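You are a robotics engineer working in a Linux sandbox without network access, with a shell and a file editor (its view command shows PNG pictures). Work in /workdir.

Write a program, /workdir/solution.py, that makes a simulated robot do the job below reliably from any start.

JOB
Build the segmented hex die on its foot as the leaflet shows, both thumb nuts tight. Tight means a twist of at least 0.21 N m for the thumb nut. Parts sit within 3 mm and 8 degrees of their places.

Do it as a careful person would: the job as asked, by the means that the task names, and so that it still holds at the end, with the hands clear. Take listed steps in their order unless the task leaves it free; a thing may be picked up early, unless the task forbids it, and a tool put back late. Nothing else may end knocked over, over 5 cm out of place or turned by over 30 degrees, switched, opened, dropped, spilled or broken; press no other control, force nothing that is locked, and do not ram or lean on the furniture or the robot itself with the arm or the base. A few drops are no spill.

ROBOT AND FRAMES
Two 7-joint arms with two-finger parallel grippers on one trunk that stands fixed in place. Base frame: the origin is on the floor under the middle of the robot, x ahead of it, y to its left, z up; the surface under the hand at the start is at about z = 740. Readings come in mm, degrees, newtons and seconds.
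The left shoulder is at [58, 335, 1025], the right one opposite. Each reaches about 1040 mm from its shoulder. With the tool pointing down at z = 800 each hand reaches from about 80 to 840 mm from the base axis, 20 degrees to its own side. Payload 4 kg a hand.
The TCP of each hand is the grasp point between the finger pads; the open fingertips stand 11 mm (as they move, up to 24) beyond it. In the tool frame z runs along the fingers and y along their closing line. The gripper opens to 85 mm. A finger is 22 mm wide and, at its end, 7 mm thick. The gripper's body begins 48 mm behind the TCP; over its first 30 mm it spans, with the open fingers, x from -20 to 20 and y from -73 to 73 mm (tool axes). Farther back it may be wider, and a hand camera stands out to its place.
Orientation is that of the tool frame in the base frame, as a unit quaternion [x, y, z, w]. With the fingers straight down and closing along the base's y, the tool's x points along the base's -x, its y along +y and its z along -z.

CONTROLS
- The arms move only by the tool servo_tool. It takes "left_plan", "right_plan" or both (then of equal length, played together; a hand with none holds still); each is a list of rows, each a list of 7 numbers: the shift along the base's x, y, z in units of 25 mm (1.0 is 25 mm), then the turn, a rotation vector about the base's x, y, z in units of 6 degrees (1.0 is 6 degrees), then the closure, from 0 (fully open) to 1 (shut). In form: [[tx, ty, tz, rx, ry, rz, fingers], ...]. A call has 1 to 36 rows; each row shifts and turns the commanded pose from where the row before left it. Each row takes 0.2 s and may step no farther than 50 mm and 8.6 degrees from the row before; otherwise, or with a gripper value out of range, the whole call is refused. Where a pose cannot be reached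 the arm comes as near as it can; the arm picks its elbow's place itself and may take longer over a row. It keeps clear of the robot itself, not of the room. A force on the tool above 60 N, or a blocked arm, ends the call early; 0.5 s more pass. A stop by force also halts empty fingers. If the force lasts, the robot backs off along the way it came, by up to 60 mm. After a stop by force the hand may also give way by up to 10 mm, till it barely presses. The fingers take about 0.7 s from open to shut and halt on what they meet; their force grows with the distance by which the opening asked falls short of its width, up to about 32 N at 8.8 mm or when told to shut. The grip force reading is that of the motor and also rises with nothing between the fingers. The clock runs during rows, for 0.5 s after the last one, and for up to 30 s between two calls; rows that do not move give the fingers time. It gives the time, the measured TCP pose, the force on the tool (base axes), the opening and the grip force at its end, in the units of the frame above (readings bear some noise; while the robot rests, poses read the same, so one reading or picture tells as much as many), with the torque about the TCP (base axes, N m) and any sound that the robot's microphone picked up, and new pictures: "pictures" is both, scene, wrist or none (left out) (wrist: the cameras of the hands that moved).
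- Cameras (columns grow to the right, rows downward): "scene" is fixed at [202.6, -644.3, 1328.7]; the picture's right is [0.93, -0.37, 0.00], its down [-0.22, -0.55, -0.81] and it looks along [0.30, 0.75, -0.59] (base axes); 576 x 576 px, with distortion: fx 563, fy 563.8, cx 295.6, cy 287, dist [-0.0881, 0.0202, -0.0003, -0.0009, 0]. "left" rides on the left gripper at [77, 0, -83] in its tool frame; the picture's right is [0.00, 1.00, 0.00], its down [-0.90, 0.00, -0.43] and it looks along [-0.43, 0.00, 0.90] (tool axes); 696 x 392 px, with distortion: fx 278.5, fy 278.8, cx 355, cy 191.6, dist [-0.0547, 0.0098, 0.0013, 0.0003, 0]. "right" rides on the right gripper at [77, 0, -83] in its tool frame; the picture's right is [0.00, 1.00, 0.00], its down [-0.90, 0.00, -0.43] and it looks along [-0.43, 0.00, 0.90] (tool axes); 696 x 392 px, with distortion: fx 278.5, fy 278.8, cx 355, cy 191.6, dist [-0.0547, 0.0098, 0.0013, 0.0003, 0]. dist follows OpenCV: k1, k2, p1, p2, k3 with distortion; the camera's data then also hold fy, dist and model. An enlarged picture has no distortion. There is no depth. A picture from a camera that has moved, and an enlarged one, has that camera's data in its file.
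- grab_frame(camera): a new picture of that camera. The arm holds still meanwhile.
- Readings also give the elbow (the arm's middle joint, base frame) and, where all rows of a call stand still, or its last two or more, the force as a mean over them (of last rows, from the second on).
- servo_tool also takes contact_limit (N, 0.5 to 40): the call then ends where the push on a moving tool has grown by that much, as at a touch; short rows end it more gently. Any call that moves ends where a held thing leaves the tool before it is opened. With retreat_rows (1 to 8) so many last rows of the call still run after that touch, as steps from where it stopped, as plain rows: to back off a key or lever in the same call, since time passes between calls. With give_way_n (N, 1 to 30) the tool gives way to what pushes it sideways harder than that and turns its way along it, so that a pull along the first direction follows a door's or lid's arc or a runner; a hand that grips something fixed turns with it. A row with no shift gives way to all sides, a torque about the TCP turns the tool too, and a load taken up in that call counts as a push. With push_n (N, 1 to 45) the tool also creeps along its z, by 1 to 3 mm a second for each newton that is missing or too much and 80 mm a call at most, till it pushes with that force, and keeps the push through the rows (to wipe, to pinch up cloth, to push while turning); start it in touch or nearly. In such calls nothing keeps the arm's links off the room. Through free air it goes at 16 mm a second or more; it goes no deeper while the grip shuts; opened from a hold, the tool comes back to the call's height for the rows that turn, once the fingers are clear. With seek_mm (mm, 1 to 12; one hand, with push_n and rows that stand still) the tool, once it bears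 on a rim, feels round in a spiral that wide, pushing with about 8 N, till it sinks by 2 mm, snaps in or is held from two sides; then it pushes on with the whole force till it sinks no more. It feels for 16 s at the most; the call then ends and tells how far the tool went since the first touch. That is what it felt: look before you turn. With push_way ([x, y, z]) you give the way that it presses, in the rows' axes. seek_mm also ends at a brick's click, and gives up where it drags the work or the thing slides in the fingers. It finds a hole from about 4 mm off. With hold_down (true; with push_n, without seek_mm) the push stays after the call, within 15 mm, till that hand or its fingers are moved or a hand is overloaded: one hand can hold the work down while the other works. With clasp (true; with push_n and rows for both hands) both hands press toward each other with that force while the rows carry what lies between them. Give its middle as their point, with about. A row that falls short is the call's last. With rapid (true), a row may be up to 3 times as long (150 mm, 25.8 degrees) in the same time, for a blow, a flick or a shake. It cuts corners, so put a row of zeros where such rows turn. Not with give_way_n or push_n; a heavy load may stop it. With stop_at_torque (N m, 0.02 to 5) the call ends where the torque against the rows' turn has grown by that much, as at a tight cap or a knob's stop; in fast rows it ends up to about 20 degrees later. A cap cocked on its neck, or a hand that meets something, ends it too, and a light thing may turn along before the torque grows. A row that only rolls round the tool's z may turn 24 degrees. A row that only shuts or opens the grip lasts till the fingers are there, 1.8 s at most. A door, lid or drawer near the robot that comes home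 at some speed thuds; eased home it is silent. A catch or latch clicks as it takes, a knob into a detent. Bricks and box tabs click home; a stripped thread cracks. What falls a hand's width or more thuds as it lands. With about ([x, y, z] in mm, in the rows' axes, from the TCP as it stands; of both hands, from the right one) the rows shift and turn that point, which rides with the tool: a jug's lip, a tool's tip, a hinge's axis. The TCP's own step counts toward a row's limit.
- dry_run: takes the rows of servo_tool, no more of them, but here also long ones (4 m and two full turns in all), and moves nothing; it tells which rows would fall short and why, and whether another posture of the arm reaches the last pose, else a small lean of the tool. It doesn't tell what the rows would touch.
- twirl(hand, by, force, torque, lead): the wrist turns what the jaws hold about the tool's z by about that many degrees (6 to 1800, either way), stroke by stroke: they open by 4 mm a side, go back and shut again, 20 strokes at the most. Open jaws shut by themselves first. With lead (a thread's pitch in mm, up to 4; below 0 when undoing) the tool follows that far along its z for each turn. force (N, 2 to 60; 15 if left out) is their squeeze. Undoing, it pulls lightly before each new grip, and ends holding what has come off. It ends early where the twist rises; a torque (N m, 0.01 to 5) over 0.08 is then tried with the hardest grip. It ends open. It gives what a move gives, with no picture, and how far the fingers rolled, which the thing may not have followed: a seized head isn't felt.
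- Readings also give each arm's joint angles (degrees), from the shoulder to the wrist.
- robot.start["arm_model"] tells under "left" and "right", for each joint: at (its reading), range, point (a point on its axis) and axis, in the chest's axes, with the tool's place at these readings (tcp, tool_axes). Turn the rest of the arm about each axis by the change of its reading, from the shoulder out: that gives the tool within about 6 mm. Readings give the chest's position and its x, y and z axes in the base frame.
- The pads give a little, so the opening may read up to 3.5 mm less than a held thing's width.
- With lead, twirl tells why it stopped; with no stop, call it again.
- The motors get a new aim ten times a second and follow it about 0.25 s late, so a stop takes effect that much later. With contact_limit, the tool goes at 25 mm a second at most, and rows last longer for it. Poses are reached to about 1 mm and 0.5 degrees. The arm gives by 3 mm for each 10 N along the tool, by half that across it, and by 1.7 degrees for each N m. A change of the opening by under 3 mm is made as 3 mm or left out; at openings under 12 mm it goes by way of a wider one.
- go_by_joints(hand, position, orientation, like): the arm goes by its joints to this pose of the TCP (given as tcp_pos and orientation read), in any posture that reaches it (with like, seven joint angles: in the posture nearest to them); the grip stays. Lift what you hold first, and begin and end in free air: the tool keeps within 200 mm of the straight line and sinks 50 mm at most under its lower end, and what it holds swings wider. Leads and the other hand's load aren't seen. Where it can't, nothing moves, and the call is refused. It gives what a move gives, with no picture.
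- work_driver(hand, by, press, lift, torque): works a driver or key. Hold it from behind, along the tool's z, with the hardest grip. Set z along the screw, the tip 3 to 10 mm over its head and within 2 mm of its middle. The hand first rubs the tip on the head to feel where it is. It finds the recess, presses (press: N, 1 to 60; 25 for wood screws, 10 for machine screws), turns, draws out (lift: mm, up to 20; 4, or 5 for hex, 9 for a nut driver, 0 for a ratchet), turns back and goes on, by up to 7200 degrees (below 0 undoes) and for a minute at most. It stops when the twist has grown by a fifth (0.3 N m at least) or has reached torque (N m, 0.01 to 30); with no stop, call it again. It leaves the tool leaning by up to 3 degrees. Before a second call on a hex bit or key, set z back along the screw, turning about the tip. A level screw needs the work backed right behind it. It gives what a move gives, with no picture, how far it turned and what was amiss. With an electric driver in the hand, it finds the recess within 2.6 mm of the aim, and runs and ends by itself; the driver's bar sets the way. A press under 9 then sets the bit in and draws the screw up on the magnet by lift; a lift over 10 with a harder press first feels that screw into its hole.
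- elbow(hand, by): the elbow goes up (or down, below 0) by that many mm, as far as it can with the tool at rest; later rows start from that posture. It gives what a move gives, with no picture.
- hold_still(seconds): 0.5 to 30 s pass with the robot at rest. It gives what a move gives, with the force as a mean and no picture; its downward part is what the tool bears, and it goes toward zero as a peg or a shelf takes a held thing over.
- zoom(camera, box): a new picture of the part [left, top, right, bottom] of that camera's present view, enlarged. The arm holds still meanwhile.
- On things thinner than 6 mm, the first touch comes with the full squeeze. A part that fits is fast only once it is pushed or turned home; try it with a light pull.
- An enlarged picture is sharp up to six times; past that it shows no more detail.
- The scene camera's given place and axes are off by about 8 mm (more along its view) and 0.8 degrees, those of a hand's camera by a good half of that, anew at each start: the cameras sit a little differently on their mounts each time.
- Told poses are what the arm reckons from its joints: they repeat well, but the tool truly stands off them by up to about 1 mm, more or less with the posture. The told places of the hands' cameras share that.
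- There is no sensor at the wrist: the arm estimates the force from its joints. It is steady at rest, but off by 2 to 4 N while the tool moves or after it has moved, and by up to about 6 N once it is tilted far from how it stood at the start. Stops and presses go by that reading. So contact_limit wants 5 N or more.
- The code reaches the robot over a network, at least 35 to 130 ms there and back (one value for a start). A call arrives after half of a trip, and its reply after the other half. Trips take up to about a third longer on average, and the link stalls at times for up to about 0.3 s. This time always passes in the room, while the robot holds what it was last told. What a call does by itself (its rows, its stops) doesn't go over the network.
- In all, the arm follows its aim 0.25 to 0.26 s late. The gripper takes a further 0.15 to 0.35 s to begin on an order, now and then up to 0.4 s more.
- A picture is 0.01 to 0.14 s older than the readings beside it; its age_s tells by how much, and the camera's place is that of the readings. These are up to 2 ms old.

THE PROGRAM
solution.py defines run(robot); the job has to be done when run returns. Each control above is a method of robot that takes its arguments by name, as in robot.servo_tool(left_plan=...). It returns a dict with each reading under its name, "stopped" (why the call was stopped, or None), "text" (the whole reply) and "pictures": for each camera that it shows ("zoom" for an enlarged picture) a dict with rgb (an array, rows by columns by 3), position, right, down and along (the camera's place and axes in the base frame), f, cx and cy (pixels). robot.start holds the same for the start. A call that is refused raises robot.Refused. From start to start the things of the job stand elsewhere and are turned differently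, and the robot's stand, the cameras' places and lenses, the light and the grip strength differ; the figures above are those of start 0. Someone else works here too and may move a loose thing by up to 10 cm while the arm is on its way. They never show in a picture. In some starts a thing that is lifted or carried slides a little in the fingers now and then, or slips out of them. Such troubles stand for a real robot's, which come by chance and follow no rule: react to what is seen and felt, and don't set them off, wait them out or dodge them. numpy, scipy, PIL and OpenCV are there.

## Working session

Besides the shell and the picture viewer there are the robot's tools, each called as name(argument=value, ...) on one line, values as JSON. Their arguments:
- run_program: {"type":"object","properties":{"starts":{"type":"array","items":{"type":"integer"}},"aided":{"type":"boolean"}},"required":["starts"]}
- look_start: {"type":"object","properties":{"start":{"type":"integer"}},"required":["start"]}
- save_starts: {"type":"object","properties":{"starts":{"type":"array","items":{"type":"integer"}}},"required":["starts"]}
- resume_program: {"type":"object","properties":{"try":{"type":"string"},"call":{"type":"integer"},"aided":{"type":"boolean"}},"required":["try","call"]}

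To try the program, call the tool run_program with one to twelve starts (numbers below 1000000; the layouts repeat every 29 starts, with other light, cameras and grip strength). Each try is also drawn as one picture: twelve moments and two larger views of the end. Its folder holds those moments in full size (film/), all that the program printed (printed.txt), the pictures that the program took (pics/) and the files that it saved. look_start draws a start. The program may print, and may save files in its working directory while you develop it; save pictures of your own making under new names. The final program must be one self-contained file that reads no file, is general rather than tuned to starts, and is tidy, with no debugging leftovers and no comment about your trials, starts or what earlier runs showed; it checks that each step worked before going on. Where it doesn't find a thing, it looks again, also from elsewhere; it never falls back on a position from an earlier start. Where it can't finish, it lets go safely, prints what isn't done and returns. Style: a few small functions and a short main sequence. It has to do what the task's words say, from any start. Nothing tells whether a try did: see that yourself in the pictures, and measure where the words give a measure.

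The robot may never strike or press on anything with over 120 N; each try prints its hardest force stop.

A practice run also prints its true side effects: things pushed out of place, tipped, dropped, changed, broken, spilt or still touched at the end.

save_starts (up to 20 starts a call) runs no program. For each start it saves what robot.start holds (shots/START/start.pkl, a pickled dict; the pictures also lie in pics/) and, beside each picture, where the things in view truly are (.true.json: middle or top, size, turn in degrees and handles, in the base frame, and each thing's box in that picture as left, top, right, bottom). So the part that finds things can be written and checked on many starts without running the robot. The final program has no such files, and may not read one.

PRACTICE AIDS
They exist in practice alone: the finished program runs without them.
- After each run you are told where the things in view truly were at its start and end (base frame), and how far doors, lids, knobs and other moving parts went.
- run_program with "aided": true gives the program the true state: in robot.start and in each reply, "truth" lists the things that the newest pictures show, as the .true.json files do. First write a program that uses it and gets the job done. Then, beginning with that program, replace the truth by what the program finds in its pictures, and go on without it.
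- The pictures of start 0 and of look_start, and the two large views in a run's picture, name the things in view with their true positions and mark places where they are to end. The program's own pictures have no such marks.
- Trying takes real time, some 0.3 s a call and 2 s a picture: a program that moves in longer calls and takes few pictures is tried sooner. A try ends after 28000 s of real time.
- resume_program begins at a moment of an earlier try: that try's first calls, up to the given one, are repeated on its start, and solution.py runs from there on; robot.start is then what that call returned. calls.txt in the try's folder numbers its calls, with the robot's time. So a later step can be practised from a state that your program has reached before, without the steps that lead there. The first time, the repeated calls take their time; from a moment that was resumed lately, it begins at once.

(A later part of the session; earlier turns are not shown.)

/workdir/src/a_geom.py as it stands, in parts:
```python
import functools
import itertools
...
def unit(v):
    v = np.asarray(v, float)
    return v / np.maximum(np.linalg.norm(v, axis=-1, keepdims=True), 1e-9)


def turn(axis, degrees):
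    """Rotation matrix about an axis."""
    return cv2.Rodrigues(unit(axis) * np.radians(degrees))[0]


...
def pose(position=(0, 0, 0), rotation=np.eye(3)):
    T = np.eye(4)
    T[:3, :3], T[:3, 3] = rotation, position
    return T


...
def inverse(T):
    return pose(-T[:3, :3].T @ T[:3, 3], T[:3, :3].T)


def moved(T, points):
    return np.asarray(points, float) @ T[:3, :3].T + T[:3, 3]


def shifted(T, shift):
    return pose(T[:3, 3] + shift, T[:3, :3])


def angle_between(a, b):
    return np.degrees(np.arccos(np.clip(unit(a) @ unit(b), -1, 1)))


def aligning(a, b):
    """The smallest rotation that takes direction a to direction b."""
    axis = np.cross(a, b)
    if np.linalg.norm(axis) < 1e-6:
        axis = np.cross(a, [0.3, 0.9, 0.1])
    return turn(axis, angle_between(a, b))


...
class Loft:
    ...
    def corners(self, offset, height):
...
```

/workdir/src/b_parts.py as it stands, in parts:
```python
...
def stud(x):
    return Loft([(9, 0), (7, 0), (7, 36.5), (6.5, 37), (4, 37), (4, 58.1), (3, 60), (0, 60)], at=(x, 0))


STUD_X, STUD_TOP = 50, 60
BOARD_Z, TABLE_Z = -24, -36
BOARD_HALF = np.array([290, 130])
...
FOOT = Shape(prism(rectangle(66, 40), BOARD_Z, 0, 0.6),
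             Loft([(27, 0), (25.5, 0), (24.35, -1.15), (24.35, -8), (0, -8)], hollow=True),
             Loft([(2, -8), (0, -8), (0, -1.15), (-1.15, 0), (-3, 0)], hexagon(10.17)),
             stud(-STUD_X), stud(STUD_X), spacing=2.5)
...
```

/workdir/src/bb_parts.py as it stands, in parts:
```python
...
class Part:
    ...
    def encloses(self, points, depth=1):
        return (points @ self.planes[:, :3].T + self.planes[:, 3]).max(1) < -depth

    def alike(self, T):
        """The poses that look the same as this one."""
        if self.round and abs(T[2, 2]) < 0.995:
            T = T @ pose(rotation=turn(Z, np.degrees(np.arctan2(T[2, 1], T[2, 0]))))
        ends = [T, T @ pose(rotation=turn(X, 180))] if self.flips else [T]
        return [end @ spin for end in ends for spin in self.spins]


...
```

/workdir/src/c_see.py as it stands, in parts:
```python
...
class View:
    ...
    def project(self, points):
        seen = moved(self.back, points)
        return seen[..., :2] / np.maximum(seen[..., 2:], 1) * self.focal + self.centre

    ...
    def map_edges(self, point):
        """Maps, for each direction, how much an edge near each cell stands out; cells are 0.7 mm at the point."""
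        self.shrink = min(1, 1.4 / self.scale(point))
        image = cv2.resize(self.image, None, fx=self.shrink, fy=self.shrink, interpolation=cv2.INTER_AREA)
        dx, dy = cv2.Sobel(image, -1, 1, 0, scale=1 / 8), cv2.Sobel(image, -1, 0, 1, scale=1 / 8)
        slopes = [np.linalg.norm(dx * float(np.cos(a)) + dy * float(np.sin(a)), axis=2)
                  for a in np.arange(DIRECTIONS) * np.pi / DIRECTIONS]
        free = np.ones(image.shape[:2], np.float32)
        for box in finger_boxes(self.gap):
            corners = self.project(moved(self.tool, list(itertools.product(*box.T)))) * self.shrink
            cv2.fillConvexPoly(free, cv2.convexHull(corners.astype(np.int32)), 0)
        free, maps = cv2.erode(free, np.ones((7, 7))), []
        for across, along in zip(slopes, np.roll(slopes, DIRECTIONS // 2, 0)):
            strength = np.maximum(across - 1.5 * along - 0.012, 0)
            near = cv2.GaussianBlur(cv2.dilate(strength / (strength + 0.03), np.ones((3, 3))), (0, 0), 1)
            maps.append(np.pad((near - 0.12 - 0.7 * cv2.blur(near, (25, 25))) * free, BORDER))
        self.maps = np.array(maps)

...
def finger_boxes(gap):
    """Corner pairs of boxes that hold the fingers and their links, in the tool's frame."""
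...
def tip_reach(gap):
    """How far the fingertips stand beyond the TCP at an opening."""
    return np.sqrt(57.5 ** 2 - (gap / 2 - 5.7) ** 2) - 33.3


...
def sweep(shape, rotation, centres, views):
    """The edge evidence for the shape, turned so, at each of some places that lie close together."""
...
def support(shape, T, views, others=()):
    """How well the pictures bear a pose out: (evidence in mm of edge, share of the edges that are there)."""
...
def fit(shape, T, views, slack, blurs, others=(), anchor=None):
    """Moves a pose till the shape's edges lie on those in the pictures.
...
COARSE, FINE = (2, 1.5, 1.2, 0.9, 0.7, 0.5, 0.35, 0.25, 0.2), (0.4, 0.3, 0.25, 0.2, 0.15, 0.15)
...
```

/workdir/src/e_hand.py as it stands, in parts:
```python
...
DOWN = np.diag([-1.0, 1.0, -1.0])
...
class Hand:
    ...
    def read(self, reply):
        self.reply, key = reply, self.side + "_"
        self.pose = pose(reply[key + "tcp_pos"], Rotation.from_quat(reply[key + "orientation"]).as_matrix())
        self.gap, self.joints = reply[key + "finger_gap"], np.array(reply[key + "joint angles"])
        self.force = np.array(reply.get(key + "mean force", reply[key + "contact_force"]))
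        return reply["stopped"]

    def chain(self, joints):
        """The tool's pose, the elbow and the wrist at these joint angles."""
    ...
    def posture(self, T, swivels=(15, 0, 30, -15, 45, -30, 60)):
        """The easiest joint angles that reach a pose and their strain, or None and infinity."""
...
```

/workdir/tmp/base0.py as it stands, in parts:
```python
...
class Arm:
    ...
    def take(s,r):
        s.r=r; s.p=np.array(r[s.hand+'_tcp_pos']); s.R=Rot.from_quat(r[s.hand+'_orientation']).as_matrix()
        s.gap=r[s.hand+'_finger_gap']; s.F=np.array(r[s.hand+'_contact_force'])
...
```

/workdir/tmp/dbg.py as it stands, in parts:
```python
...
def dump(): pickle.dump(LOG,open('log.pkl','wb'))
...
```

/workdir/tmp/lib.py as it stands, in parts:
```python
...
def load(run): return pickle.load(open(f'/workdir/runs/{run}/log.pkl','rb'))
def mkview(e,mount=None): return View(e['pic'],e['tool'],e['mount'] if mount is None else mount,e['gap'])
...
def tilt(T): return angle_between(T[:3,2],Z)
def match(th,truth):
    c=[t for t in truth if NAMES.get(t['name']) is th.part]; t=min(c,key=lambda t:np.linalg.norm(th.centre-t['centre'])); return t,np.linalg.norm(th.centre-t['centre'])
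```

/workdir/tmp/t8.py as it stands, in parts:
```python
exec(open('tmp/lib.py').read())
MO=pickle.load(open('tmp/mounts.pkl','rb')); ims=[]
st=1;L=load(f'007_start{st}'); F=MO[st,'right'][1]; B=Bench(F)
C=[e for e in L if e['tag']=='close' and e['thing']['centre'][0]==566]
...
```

View /workdir/tmp/a.png

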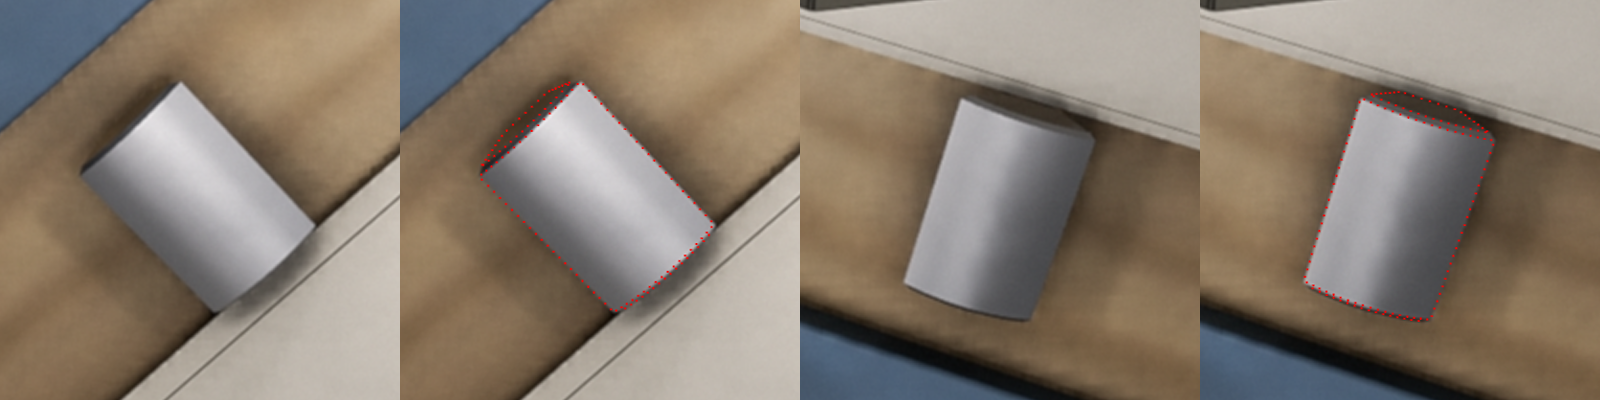

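```bash
cd /workdir && cat > src/d_bench.py <<'EOF'


# ---------------------------------------------------------------- what lies where

MAP_CORNER, MAP_SIZE = np.array([-100, -1000]), (1300, 2000)
FIXTURES = [(0, 0, *BOARD_HALF, BOARD_Z), (-240, 88, 5, 29, -16), (-160, 88, 5, 29, -16),
            (0, 0, 46, 49, -16), (0, 0, 74, 24, -16), (0, 0, 66, 40, 0)]
AROUND = np.array([[1, 1, 0], [-1, 1, 0], [-1, -1, 0], [1, -1, 0]])
PATCH = 72
LOOSE = np.array([4, 4, 2, 8, 8, 12.0])


class Thing:
    def __init__(self, part, place, evidence=0.0, share=0.0):
        self.part, self.pose, self.evidence, self.share = part, place, evidence, share

    @property
    def centre(self):
        return self.pose[:3, 3]

    @property
    def hull(self):
        return moved(self.pose, self.part.hull)

    def overlaps(self, other):
        if np.linalg.norm(self.centre - other.centre) > self.part.shape.radius + other.part.shape.radius:
            return False
        return any(b.part.encloses(moved(inverse(b.pose), a.centre + (a.hull - a.centre) * scale)).any()
                   for a, b in ((self, other), (other, self)) for scale in (0.2, 0.5, 0.8))


def paint(heights, points):
    """Raises a height map, within the points' outline, to the highest of them."""
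    cells = np.rint((points[:, :2] - MAP_CORNER) * 8).astype(np.int32)[:, ::-1]
    low, high = np.maximum(cells.min(0) // 8, 0), cells.max(0) // 8 + 2
    window = heights[low[1]:high[1], low[0]:high[0]]
    if window.size:
        outline = cv2.convexHull((cells - low * 8).astype(np.int32))
        inside = cv2.fillConvexPoly(np.zeros(window.shape, np.uint8), outline, 1, shift=3) > 0
        window[inside] = np.maximum(window[inside], points[:, 2].max())


def map_cells(points):
    return np.rint(points[..., :2]).astype(np.int32) @ np.array([MAP_SIZE[1], 1], np.int32)


def height_at(heights, points):
    return heights.take(map_cells(points[..., :2] - MAP_CORNER), mode="clip")


def widened(heights, margin):
    return cv2.dilate(heights, np.ones((2 * margin + 1, 2 * margin + 1)))


def settled(floor, part, rotation, places):
    """The centres at which a part, turned so, rests on a height map over these places."""
    points = part.hull @ rotation.T
    points = points[(points[:, 2] < points[:, 2].min() + 26) & (part.normals @ rotation[2] < 0)]
    under = floor.take(map_cells(places[:, :2] - MAP_CORNER) + map_cells(points)[:, None], mode="clip")
    return np.c_[places[:, :2], (under - points[:, 2:].astype(np.float32)).max(0)]


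def best_views(views, point, count=3):
    """The views that hold a point farthest inside their frames."""
    margins = [np.minimum(view.project(point), view.size - view.project(point)).min() / view.scale(point)
               for view in views]
    return [views[k] for k in np.argsort(margins)[::-1][:count] if margins[k] > 0]


def guesses(floor, parts, views, centre, patches, choose=best_views):
    """Coarse poses at which parts may lie, within some square patches about a centre; the likeliest first."""
    found, cells = [], np.arange(1.5, PATCH, 3) - PATCH / 2
    grid = np.dstack(np.meshgrid(cells, cells, [0])).reshape(-1, 3)
    for view in views:
        view.map_edges(centre)
    for i, j in itertools.product(*(np.arange(count) - (count - 1) / 2 for count in patches)):
        middle = centre + [PATCH * i, PATCH * j, 0]
        near = choose(views, middle)
        for part in parts if near else ():
            for rotations in part.rests:
                centres = [settled(floor, part, rotation, grid + middle) for rotation in rotations]
                scores = np.array([sweep(part.shape, *rest, near) for rest in zip(rotations, centres)]) / len(near)
                best = scores.max(0).reshape(len(cells), -1)
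                for k in np.flatnonzero((best == widened(best, 3)) & (best > 7)):
                    n = scores[:, k].argmax()
                    found.append(Thing(part, pose(centres[n][k], rotations[n]), scores[n, k]))
    return sorted(found, key=lambda thing: -thing.evidence)


def locate(part, height, views, centre, patches, slack):
    """The best fit of a large thing that stands at about a given height."""
    floor, found = np.full(MAP_SIZE, height, np.float32), [Thing(part, None)]
    for guess in guesses(floor, [part], views, centre, patches, lambda views, _: views)[:4]:
        place = fit(part.shape, guess.pose, views, np.array(slack), (4, 4, 3, 2.5) + COARSE)
        found.append(Thing(part, place, *support(part.shape, place, views)))
    return max(found, key=lambda thing: thing.evidence)


class Bench:
    """The foot on its board, the leaflet, the loose parts and those that are built in."""

    def __init__(self, foot):
        self.foot, self.loose, self.built = foot, [], {}
        self.ground = np.full(MAP_SIZE, foot[2, 3] + TABLE_Z, np.float32)
        for x, y, half_x, half_y, top in FIXTURES:
            paint(self.ground, moved(foot, AROUND * [half_x, half_y, 0] + [x, y, top]))
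        self.fixed = self.ground.copy()
        for x in (-STUD_X, STUD_X):
            paint(self.fixed, moved(foot, stud(x).corners(7, 37)))
            paint(self.fixed, moved(foot, stud(x).corners(4.5, STUD_TOP)))

    def stand_leaflet(self, panel):
        """Takes the leaflet, and the room behind its front, as an obstacle."""
        for x in np.arange(-LEAFLET_HALF[0], LEAFLET_HALF[0], 2):
            edge = moved(panel, [[x, LEAFLET_HALF[1] + 3, 1], [x, -LEAFLET_HALF[1] - 3, 1]])
            paint(self.fixed, np.r_[edge, edge - 200 * unit(panel[:3, 2] * [1, 1, 0])])

    def wanted(self, part):
        return part.count - sum(thing.part is part for thing in self.built.values())

    def likely(self, part):
        """The best-seen loose things of a kind, as many as are still wanted."""
        things = sorted((thing for thing in self.loose if thing.part is part), key=lambda thing: -thing.share)
        return things[:self.wanted(part)]

    def obstacles(self, but=None):
        heights = self.fixed.copy()
        for thing in itertools.chain(self.built.values(), *map(self.likely, PARTS)):
            if thing is not but:
                paint(heights, thing.hull)
        return heights

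    def hiders(self, but=None):
        return [(FOOT, self.foot)] + [(thing.part.shape, thing.pose) for thing in self.built.values()
                                      if thing is not but]

    def has_room(self, thing):
        """Whether a pose keeps out of the board, the foot, the leaflet and what is built."""
        core = thing.centre + (thing.hull - thing.centre) * 0.7
        over_pocket = np.linalg.norm((core - self.foot[:3, 3])[:, :2], axis=1) < 24
        return ((core[:, 2] + 2 + 8 * over_pocket > height_at(self.ground, core)).all()
                and height_at(self.fixed, thing.centre) == height_at(self.ground, thing.centre)
                and not any(map(thing.overlaps, self.built.values())))

    def refined(self, thing, views):
        shape, views = thing.part.shape, best_views(views, thing.centre)
        others = self.hiders() if np.linalg.norm(thing.centre - self.foot[:3, 3]) < 150 else ()
        place = fit(shape, thing.pose, views, LOOSE, COARSE[1:], others)
        evidence, share = support(shape, place, views, others)
        return Thing(thing.part, place, evidence / max(len(views), 1), share)

    def identify(self, views, centre, patches):
        """Finds the loose parts within some patches about a centre, in place of those known there."""
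        floor = self.ground.copy()
        for thing in self.built.values():
            paint(floor, thing.hull)
        parts = [part for part in PARTS if self.wanted(part)]
        trials = [guess for guess in guesses(-widened(-floor, 2), parts, views, centre, patches)
                  if guess.evidence > 0.4 * guess.part.shape.radius and self.has_room(guess)]

        def within(thing, margin):
            return (np.abs(thing.centre - centre)[:2] < np.array(patches) * PATCH / 2 + margin).all()

        trials += [thing for thing in self.loose if within(thing, 25)]
        found = []
        for thing in sorted((self.refined(trial, views) for trial in trials), key=lambda trial: -trial.evidence):
            if thing.share > 0.42 and self.has_room(thing) and not any(map(thing.overlaps, found)):
                found.append(thing)
        self.loose = found + [thing for thing in self.loose
                              if not within(thing, 0) and not any(map(thing.overlaps, found))]
        return found
EOF
sed -i 's/^        self.shrink = min(1, 1.4 \/ self.scale(point))/        if self.maps is not None:\n            return\n        self.shrink = min(1, 1.4 \/ self.scale(point))/' src/c_see.py
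cat > src/f_plan.py <<'EOF'


# ---------------------------------------------------------------- planning grips

BODY = np.array([[[-20, -76, -95], [20, 76, -48]], [[-43, -43, -260], [43, 43, -82]],
                 [[-57, -18, -123], [-31, 18, -83]], [[30, -24, -125], [101, 24, -82]],
                 [[30, -46, -166], [82, 46, -145]], [[-50, -50, -360], [50, 50, -260]]])
PAD_HALF, PAD_LENGTH = 11, 37
SPARE_GAP = 8


def box_points(box, spacing):
    axes = [np.linspace(low, high, int(np.ceil((high - low) / spacing)) + 1) for low, high in box.T]
    points = np.stack(np.meshgrid(*axes), -1).reshape(-1, 3)
    return points[((points == box[0]) | (points == box[1])).any(1)]


@functools.lru_cache(None)
def tool_points(gap):
    """Points all over the hand, in the tool's frame."""
    fingers = [box_points(box, 4 if k % 5 < 2 else 9) for k, box in enumerate(finger_boxes(gap))]
    return np.concatenate(fingers + [box_points(box + [[-3], [3]], 14) for box in BODY])


def clearance(heights, T, points):
    """How far the points, moved by a pose, stay over a height map."""
    points = moved(T, points)
    return (points[:, 2] - height_at(heights, points)).min()


def way_out(tool):
    """The steepest direction in which open jaws leave what lies between them."""
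    return unit(Z - tool[:3, 1] * tool[2, 1])


@functools.lru_cache(None)
def pinch(part, azimuth):
    """The width of a part between the jaws, the points that they touch on either side, and their middle."""
    closing = turn(Z, azimuth) @ Y
    reach = part.shape.points @ closing
    sides = [part.shape.points[reach > reach.max() - 0.35], part.shape.points[reach < reach.min() + 0.35]]
    return round(float(np.ptp(reach)), 1), sides, (sides[0].mean(0) + sides[1].mean(0)) / 2 * [1, 1, 0]


def grip(part, azimuth, pitch, height, depth):
    """The tool's pose in a part's frame, its tips `depth` beyond the point at `height` on the line of touch."""
    width, _, middle = pinch(part, azimuth)
    rotation = turn(Z, azimuth) @ turn(Y, pitch) @ DOWN
    return pose(middle + [0, 0, height] + rotation[:, 2] * (depth - tip_reach(width)), rotation)


def weakness(part, azimuth, G):
    """How poorly the pads hold a part: by how little they overlap it, and how far off its middle."""
    width, sides, _ = pinch(part, azimuth)
    worst = 0
    for side in sides:
        points = moved(inverse(G), side)
        behind = tip_reach(width) - points[:, 2]
        margins = np.minimum(PAD_HALF - np.abs(points[:, 0]), np.minimum(behind, PAD_LENGTH - behind))
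        held = side[margins > 0]
        if len(held) < 3 or margins.max() < 1.2:
            return np.inf
        span = np.ptp(held, axis=0).max()
        worst = max(worst, 3 / min(margins.max(), 5) + 8 / np.clip(span, 1, 16) + abs(held[:, 2].mean()) / 25)
    return worst


def room_to_take(heights, tool, width):
    """How far the hand stays over the obstacles as it comes in open and shuts."""
    open_points = tool_points(width + SPARE_GAP)
    return min(clearance(heights, tool, tool_points(width)), clearance(heights, tool, open_points),
               clearance(heights, shifted(tool, 12 * way_out(tool)), open_points))


def tilt_of(tool):
    return angle_between(tool[:3, 2], -Z)


class Move:
    """A way to take a thing: its pose, the tool's pose in its frame, and how it may be set down on the way."""

    def __init__(self, cost, T, G, width, downs=()):
        self.cost, self.T, self.G, self.width, self.downs = cost, T, G, width, downs
        self.hand = self.joints = None


def building_grips(thing, heights):
    """The grips from which a thing can be built in straight away."""
    part, moves = thing.part, []
    for T, (rank, tip) in itertools.product(part.alike(thing.pose), enumerate(part.tips)):
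        for azimuth in (part.pinches[0], part.pinches[0] + 180)[:1 + len(part.spins) % 2]:
            G, width = grip(part, azimuth, 0, tip, 0), pinch(part, azimuth)[0]
            if tilt_of(T @ G) < 40 and room_to_take(heights, T @ G, width) > 0.8:
                moves.append(Move(rank + 2 * abs((T @ G)[2, 1]), T, G, width))
    return moves


def turning_grips(thing, heights):
    """The grips from which a thing can be set down upright or, failing that, nearer to it or somewhere else."""
    part, moves = thing.part, []
    for T, azimuth in itertools.product(part.alike(thing.pose), part.pinches):
        lying = -T[2, :3]
        landings = [(0, -Z), (2, turn(Z, azimuth) @ X), (2, turn(Z, azimuth) @ -X)] if T[2, 2] < -0.5 else [(0, -Z)]
        if abs((T[:3, :3] @ turn(Z, azimuth))[2, 1]) > 0.2 or part.flips and T[2, 2] < -0.5:
            continue
        for azimuth, pitch in itertools.product((azimuth, azimuth + 180)[:1 + len(part.spins) % 2], range(-180, 180, 5)):
            if tilt_of(T @ grip(part, azimuth, pitch, 0, 0)) > 50:
                continue
            width = pinch(part, azimuth)[0]
            for height in np.linspace(-part.half, part.half, 9):
                tool = T @ grip(part, azimuth, pitch, height, 9)
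                tool = shifted(tool, way_out(tool) * max(0, 0.5 - room_to_take(heights, tool, width)))
                G = inverse(T) @ tool
                cost = weakness(part, azimuth, G) + tilt_of(tool) / 100
                for extra, down in landings + [(4, lying)] if cost < np.inf else ():
                    landed = landing_pose(part, down) @ G
                    room = moved(landed, tool_points(width))[:, 2].min()
                    if room > 1.5 and tilt_of(landed) < 76:
                        moves.append(Move(cost + extra + tilt_of(landed) / 100 + 1 / room, T, G, width, (down, lying)))
                        break
    return sorted(moves, key=lambda move: move.cost)


def landing_pose(part, down):
    """A part's pose on a floor through the origin, with one of its own directions pointing down."""
    rotation = aligning(down, -Z)
    return pose([0, 0, -(part.shape.points @ rotation[2]).min()], rotation)


def free_spots(bench, heights, radius):
    """Places on the board with this much room around them."""
    spots = moved(bench.foot, list(itertools.product(range(-260, 261, 20), range(-108, 109, 18), [BOARD_Z])))
    room = cv2.distanceTransform((heights < spots[0, 2] + 1).astype(np.uint8), cv2.DIST_L2, 5)
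    return spots[height_at(room, spots) > radius]


def plan_landing(bench, heights, hand, part, G, width, down, start):
    """The tool's pose for setting a held part down on the board, or None."""
    spots = free_spots(bench, heights, part.shape.radius + 22)
    landed, options = landing_pose(part, down) @ G, []
    here = hand.chain(start)[0][:3, 3]
    for spot in spots[np.argsort(np.linalg.norm(spots - here, axis=1))]:
        for yaw in range(0, 360, 30):
            tool = pose(spot, turn(Z, yaw)) @ landed
            if clearance(heights, tool, tool_points(width + SPARE_GAP)) > 1:
                joints, strain = hand.posture(tool)
                if joints is not None and hand.posture(shifted(tool, [0, 0, 70]))[0] is not None:
                    options.append((strain + np.abs(joints - start).sum() / 200, len(options), tool))
        if len(options) > 60:
            break
    return min(options)[2] if options else None


def build_poses(part, place, G):
    """The tool's poses for building a part in, where the fingers keep off the studs."""
    tools = [place @ spin @ G for spin in part.spins]
    if part in (P_RING, P_WASHER):
        tools = [tool for tool in tools if abs(tool[:3, 1] @ place[:3, 0]) < 0.6]
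    return tools


def plan_move(bench, hands, thing, place):
    """The easiest way to take a thing toward its place with one of the hands, or None."""
    heights, options = widened(bench.obstacles(but=thing), 2), []

    def reached(moves):
        for move, (rank, hand) in itertools.product(moves, enumerate(hands)):
            tool = move.T @ move.G
            joints, strain = hand.posture(tool)
            if joints is not None and hand.posture(shifted(tool, 60 * way_out(tool)))[0] is not None:
                move = copy.copy(move)
                move.hand, move.joints = hand, joints
                move.cost += rank + strain + np.abs(joints - hand.joints).sum() / 600
                yield move

    ends = {}
    for move in reached(building_grips(thing, heights)):
        key = move.hand, move.G.tobytes()
        if key not in ends:
            ends[key] = [move.hand.posture(tool) for tool in build_poses(thing.part, place, move.G)]
        move.cost += min(strain + (np.abs(joints - move.joints).sum() / 400 if strain < np.inf else 0)
                         for joints, strain in ends[key])
        if move.cost < np.inf:
            options.append(move)
    if options:
        return min(options, key=lambda move: move.cost)
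    for move in sorted(itertools.islice(reached(turning_grips(thing, heights)), 80), key=lambda move: move.cost)[::4]:
        if plan_landing(bench, heights, move.hand, thing.part, move.G, move.width, move.downs[0],
                        move.joints) is not None:
            move.cost += 10
            return move
    return None
EOF
sed -i 's/^import functools/import copy\nimport functools/' src/a_geom.py
cat > tmp/t9.py <<'EOF'
exec(open('tmp/lib.py').read())
MO=pickle.load(open('tmp/mounts.pkl','rb')); ims=[]
class Rb: pass
for st in map(int,sys.argv[1:]):
    L=load(f'007_start{st}'); truth=L[-1]['things']; F=MO[st,'right'][1]; t0=time.time(); B=Bench(F)
    rb=Rb(); rb.start=pickle.load(open(f'shots/{st}/start.pkl','rb')); H=[Hand(rb,'right'),Hand(rb,'left')]
    if not os.path.exists(f'tmp/bench{st}.pkl'):
        V=[mkview(e,MO[st,e['side']][0]) for e in L if e['tag']=='over' or e['tag']=='sur' and e['vantage']==1]
        f=locate(P_LEAFLET,745,V,F[:3,3]+[270,0,100],(2,5),np.array([10,10,2,1,1,5.])); B.stand_leaflet(f.pose)
        V=[mkview(e,MO[st,e['side']][0]) for e in L if e['tag']=='sur']
        fo=B.identify(V,F[:3,3]-[0,0,20],(6,11))
        C=[e for e in L if e['tag']=='close']
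        for a,b in zip(C[::2],C[1::2]):
            B.identify([mkview(e,MO[st,e['side']][0]) for e in (a,b)],np.array(a['thing']['centre']),(1,1))
        pickle.dump((f.pose,[(PARTS.index(t.part),t.pose,t.evidence,t.share) for t in B.loose]),open(f'tmp/bench{st}.pkl','wb'))
    lp,ls=pickle.load(open(f'tmp/bench{st}.pkl','rb')); B.stand_leaflet(lp); B.loose=[Thing(PARTS[k],*r) for k,*r in ls]
    print(st,len(B.loose),['%s %.2f %s'%(t.part.name,t.share,t.centre) for t in B.loose if match(t,truth)[1]>3])
    for part in PARTS:
        for t in B.likely(part):
            t0=time.time(); place=F@[p for q,p in PLACES if q is part][0]; m=plan_move(B,H,t,place)
            if m is None: print('   NO PLAN',part.name,t.centre,t.pose[2,:3])
            elif m.downs or m.cost>2.5 or tilt(t.pose)>5:
                tool=m.T@m.G; s='   %s %s down%s %s cost %.1f tilt %.0f w %.1f'%(part.name,t.centre-F[:3,3],-t.pose[2,:3],m.hand.side,m.cost,tilt_of(tool),m.width)
                if m.downs:
                    la=plan_landing(B,widened(B.obstacles(t),2),m.hand,part,m.G,m.width,m.downs[0],m.joints)
                    s+=' -> down %s land %s axis %s tip %s'%(m.downs[0],la[:3,3]-F[:3,3],la[:3,2],moved(m.G,[0,0,tip_reach(m.width)]))
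                print(s,'%.1fs'%(time.time()-t0))
EOF
python3 tmp/t9.py 0 1 4 5 > tmp/o8.txt & python3 tmp/t9.py 6 8 12 17 > tmp/o17.txt; wait; cat tmp/o8.txt tmp/o17.txt
```

```text
0 13 ['thumb nut 0.47 [690.06  42.82 749.51]']
   NO PLAN segment [ 572.51 -257.89  746.7 ] [-1.    0.08  0.01]
   stress ring [  1.57 298.11 -13.27] down[-0.36  0.03 -0.93] left cost 1.7 tilt 21 w 59.0 0.1s
1 12 []
   segment [160.44  -2.12 -28.82] down[-1.    0.01 -0.01] right cost 12.8 tilt 24 w 23.7 -> down [-0. -0. -1.] land [  45.82 -237.01    4.82] axis [-0.45  0.78 -0.42] tip [-1.99 -0.    0.73] 0.7s
   segment [-155.08 -261.16  -27.6 ] down[-1.    0.03 -0.01] right cost 12.8 tilt 46 w 23.7 -> down [-0. -0. -1.] land [ -92.94 -251.3     4.47] axis [-0.61 -0.35 -0.71] tip [ 0.51 -0.   -6.41] 0.7s
   thumb nut [-140.13  135.62  -26.16] down[-0.37 -0.01 -0.93] right cost 1.9 tilt 22 w 27.4 0.1s
4 12 []
   segment [  28.09 -321.82  -27.11] down[-0.49  0.87 -0.  ] right cost 16.9 tilt 35 w 17.9 -> down [-0. -0. -1.] land [  90.09 -277.72   16.19] axis [ 0.    0.82 -0.57] tip [-0.93  1.81  8.36] 0.5s
   thumb nut [-146.18  209.85  -21.57] down[ 1.   -0.01  0.  ] right cost 13.5 tilt 30 w 27.4 -> down [-0. -0. -1.] land [-101.66  249.02   -0.68] axis [-0.43  0.75 -0.5 ] tip [-7.79 -0.    3.5 ] 0.5s
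5 14 ['stress ring 0.59 [634.21 189.33 782.4 ]', 'thumb nut 0.49 [768.9   40.62 751.35]']
   NO PLAN segment [ 615.39 -406.93  746.79] [-1.   -0.08 -0.01]
   stress ring [ 79.36 279.58   6.4 ] down[ 1.   -0.   -0.03] right cost 12.9 tilt 43 w 59.0 -> down [-0. -0. -1.] land [  3.55 193.85   2.6 ] axis [-0.35  0.61 -0.71] tip [6.36 0.   0.14] 0.7s
   hex bar [-166.41 -166.85  -26.3 ] down[1.   0.01 0.  ] right cost 12.6 tilt 30 w 23.1 -> down [-0. -0. -1.] land [ -72.   -217.2    13.44] axis [ 0.    0.87 -0.5 ] tip [-3.5  -0.   -4.51] 0.7s
   thumb nut [ 139.45 -166.45  -23.36] down[-0.84  0.01 -0.54] right cost 13.6 tilt 8 w 27.4 -> down [-0. -0. -1.] land [108.   -33.27  -1.81] axis [ 0.    0.91 -0.42] tip [-8.16  0.    4.2 ] 0.7s
6 12 []
   washer [-103.25  297.09  -21.74] down[-0.41 -0.02 -0.91] left cost 3.3 tilt 24 w 46.8 0.1s
   thumb nut [-38.99 300.32 -25.35] down[-0.34 -0.15 -0.93] left cost 2.9 tilt 22 w 27.4 0.1s
8 14 ['washer 0.45 [453.71 -89.11 775.12]', 'washer 0.45 [405.39 -84.22 784.22]']
   NO PLAN segment [ 615.22 -147.4   748.68] [ 0.48 -0.87 -0.  ]
   NO PLAN segment [ 609.07 -242.47  747.14] [-1.    0.09  0.01]
   thumb nut [-162.83  168.47  -27.65] down[ 0.01 -0.01  1.  ] right cost 16.5 tilt 1 w 27.4 -> down [-0.02 -0.01  1.  ] land [-107.64  179.98    4.87] axis [-0.02  0.   -1.  ] tip [0. 0. 3.] 2.7s
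   thumb nut [-98.34 304.78 -21.58] down[ 1.   -0.08 -0.01] left cost 15.9 tilt 49 w 27.4 -> down [-0. -0. -1.] land [-101.44  251.36    3.26] axis [-0.32 -0.56 -0.77] tip [-2.08 -0.    1.15] 0.5s
12 13 ['thumb nut 0.52 [648.82 -25.96 753.34]']
   segment [-159.93   33.81  -25.96] down[-0.5   0.87 -0.  ] right cost 16.4 tilt 40 w 17.9 -> down [-0. -0. -1.] land [ -73.17 -139.91   17.23] axis [-0.77  0.   -0.64] tip [-0.74  1.47  7.73] 0.5s
   NO PLAN segment [ 301.54 -196.56  746.46] [-1.    0.08 -0.01]
   hex bar [  27.52 -327.61  -26.4 ] down[ 1.    0.   -0.01] right cost 12.4 tilt 50 w 23.1 -> down [-0. -0. -1.] land [  61.36 -192.76   17.44] axis [-0.32  0.56 -0.77] tip [ 0.63  0.   -6.87] 0.7s
   thumb nut [-143.8   239.01  -23.82] down[-0.71 -0.05 -0.7 ] right cost 12.8 tilt 1 w 27.4 -> down [-0. -0. -1.] land [-11.53 248.8    4.88] axis [-0.35  0.61 -0.71] tip [-3.79 -0.    4.17] 0.8s
17 12 []
   segment [-151.44 -186.89  -29.56] down[-1.    0.02 -0.  ] right cost 12.8 tilt 35 w 23.7 -> down [-0. -0. -1.] land [ -79.82 -177.64    2.52] axis [-0.41  0.71 -0.57] tip [ 0.81 -0.   -5.17] 0.6s
   washer [-133.41   48.61  -20.63] down[-0.5   0.03 -0.87] left cost 1.9 tilt 30 w 46.8 0.1s
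   thumb nut [-145.64  115.19  -24.56] down[-0.71 -0.06 -0.7 ] right cost 13.8 tilt 31 w 27.4 -> down [-0. -0. -1.] land [-105.91  156.38    6.54] axis [-0.13  0.22 -0.97] tip [-1.94  0.   -0.3 ] 0.9s
```

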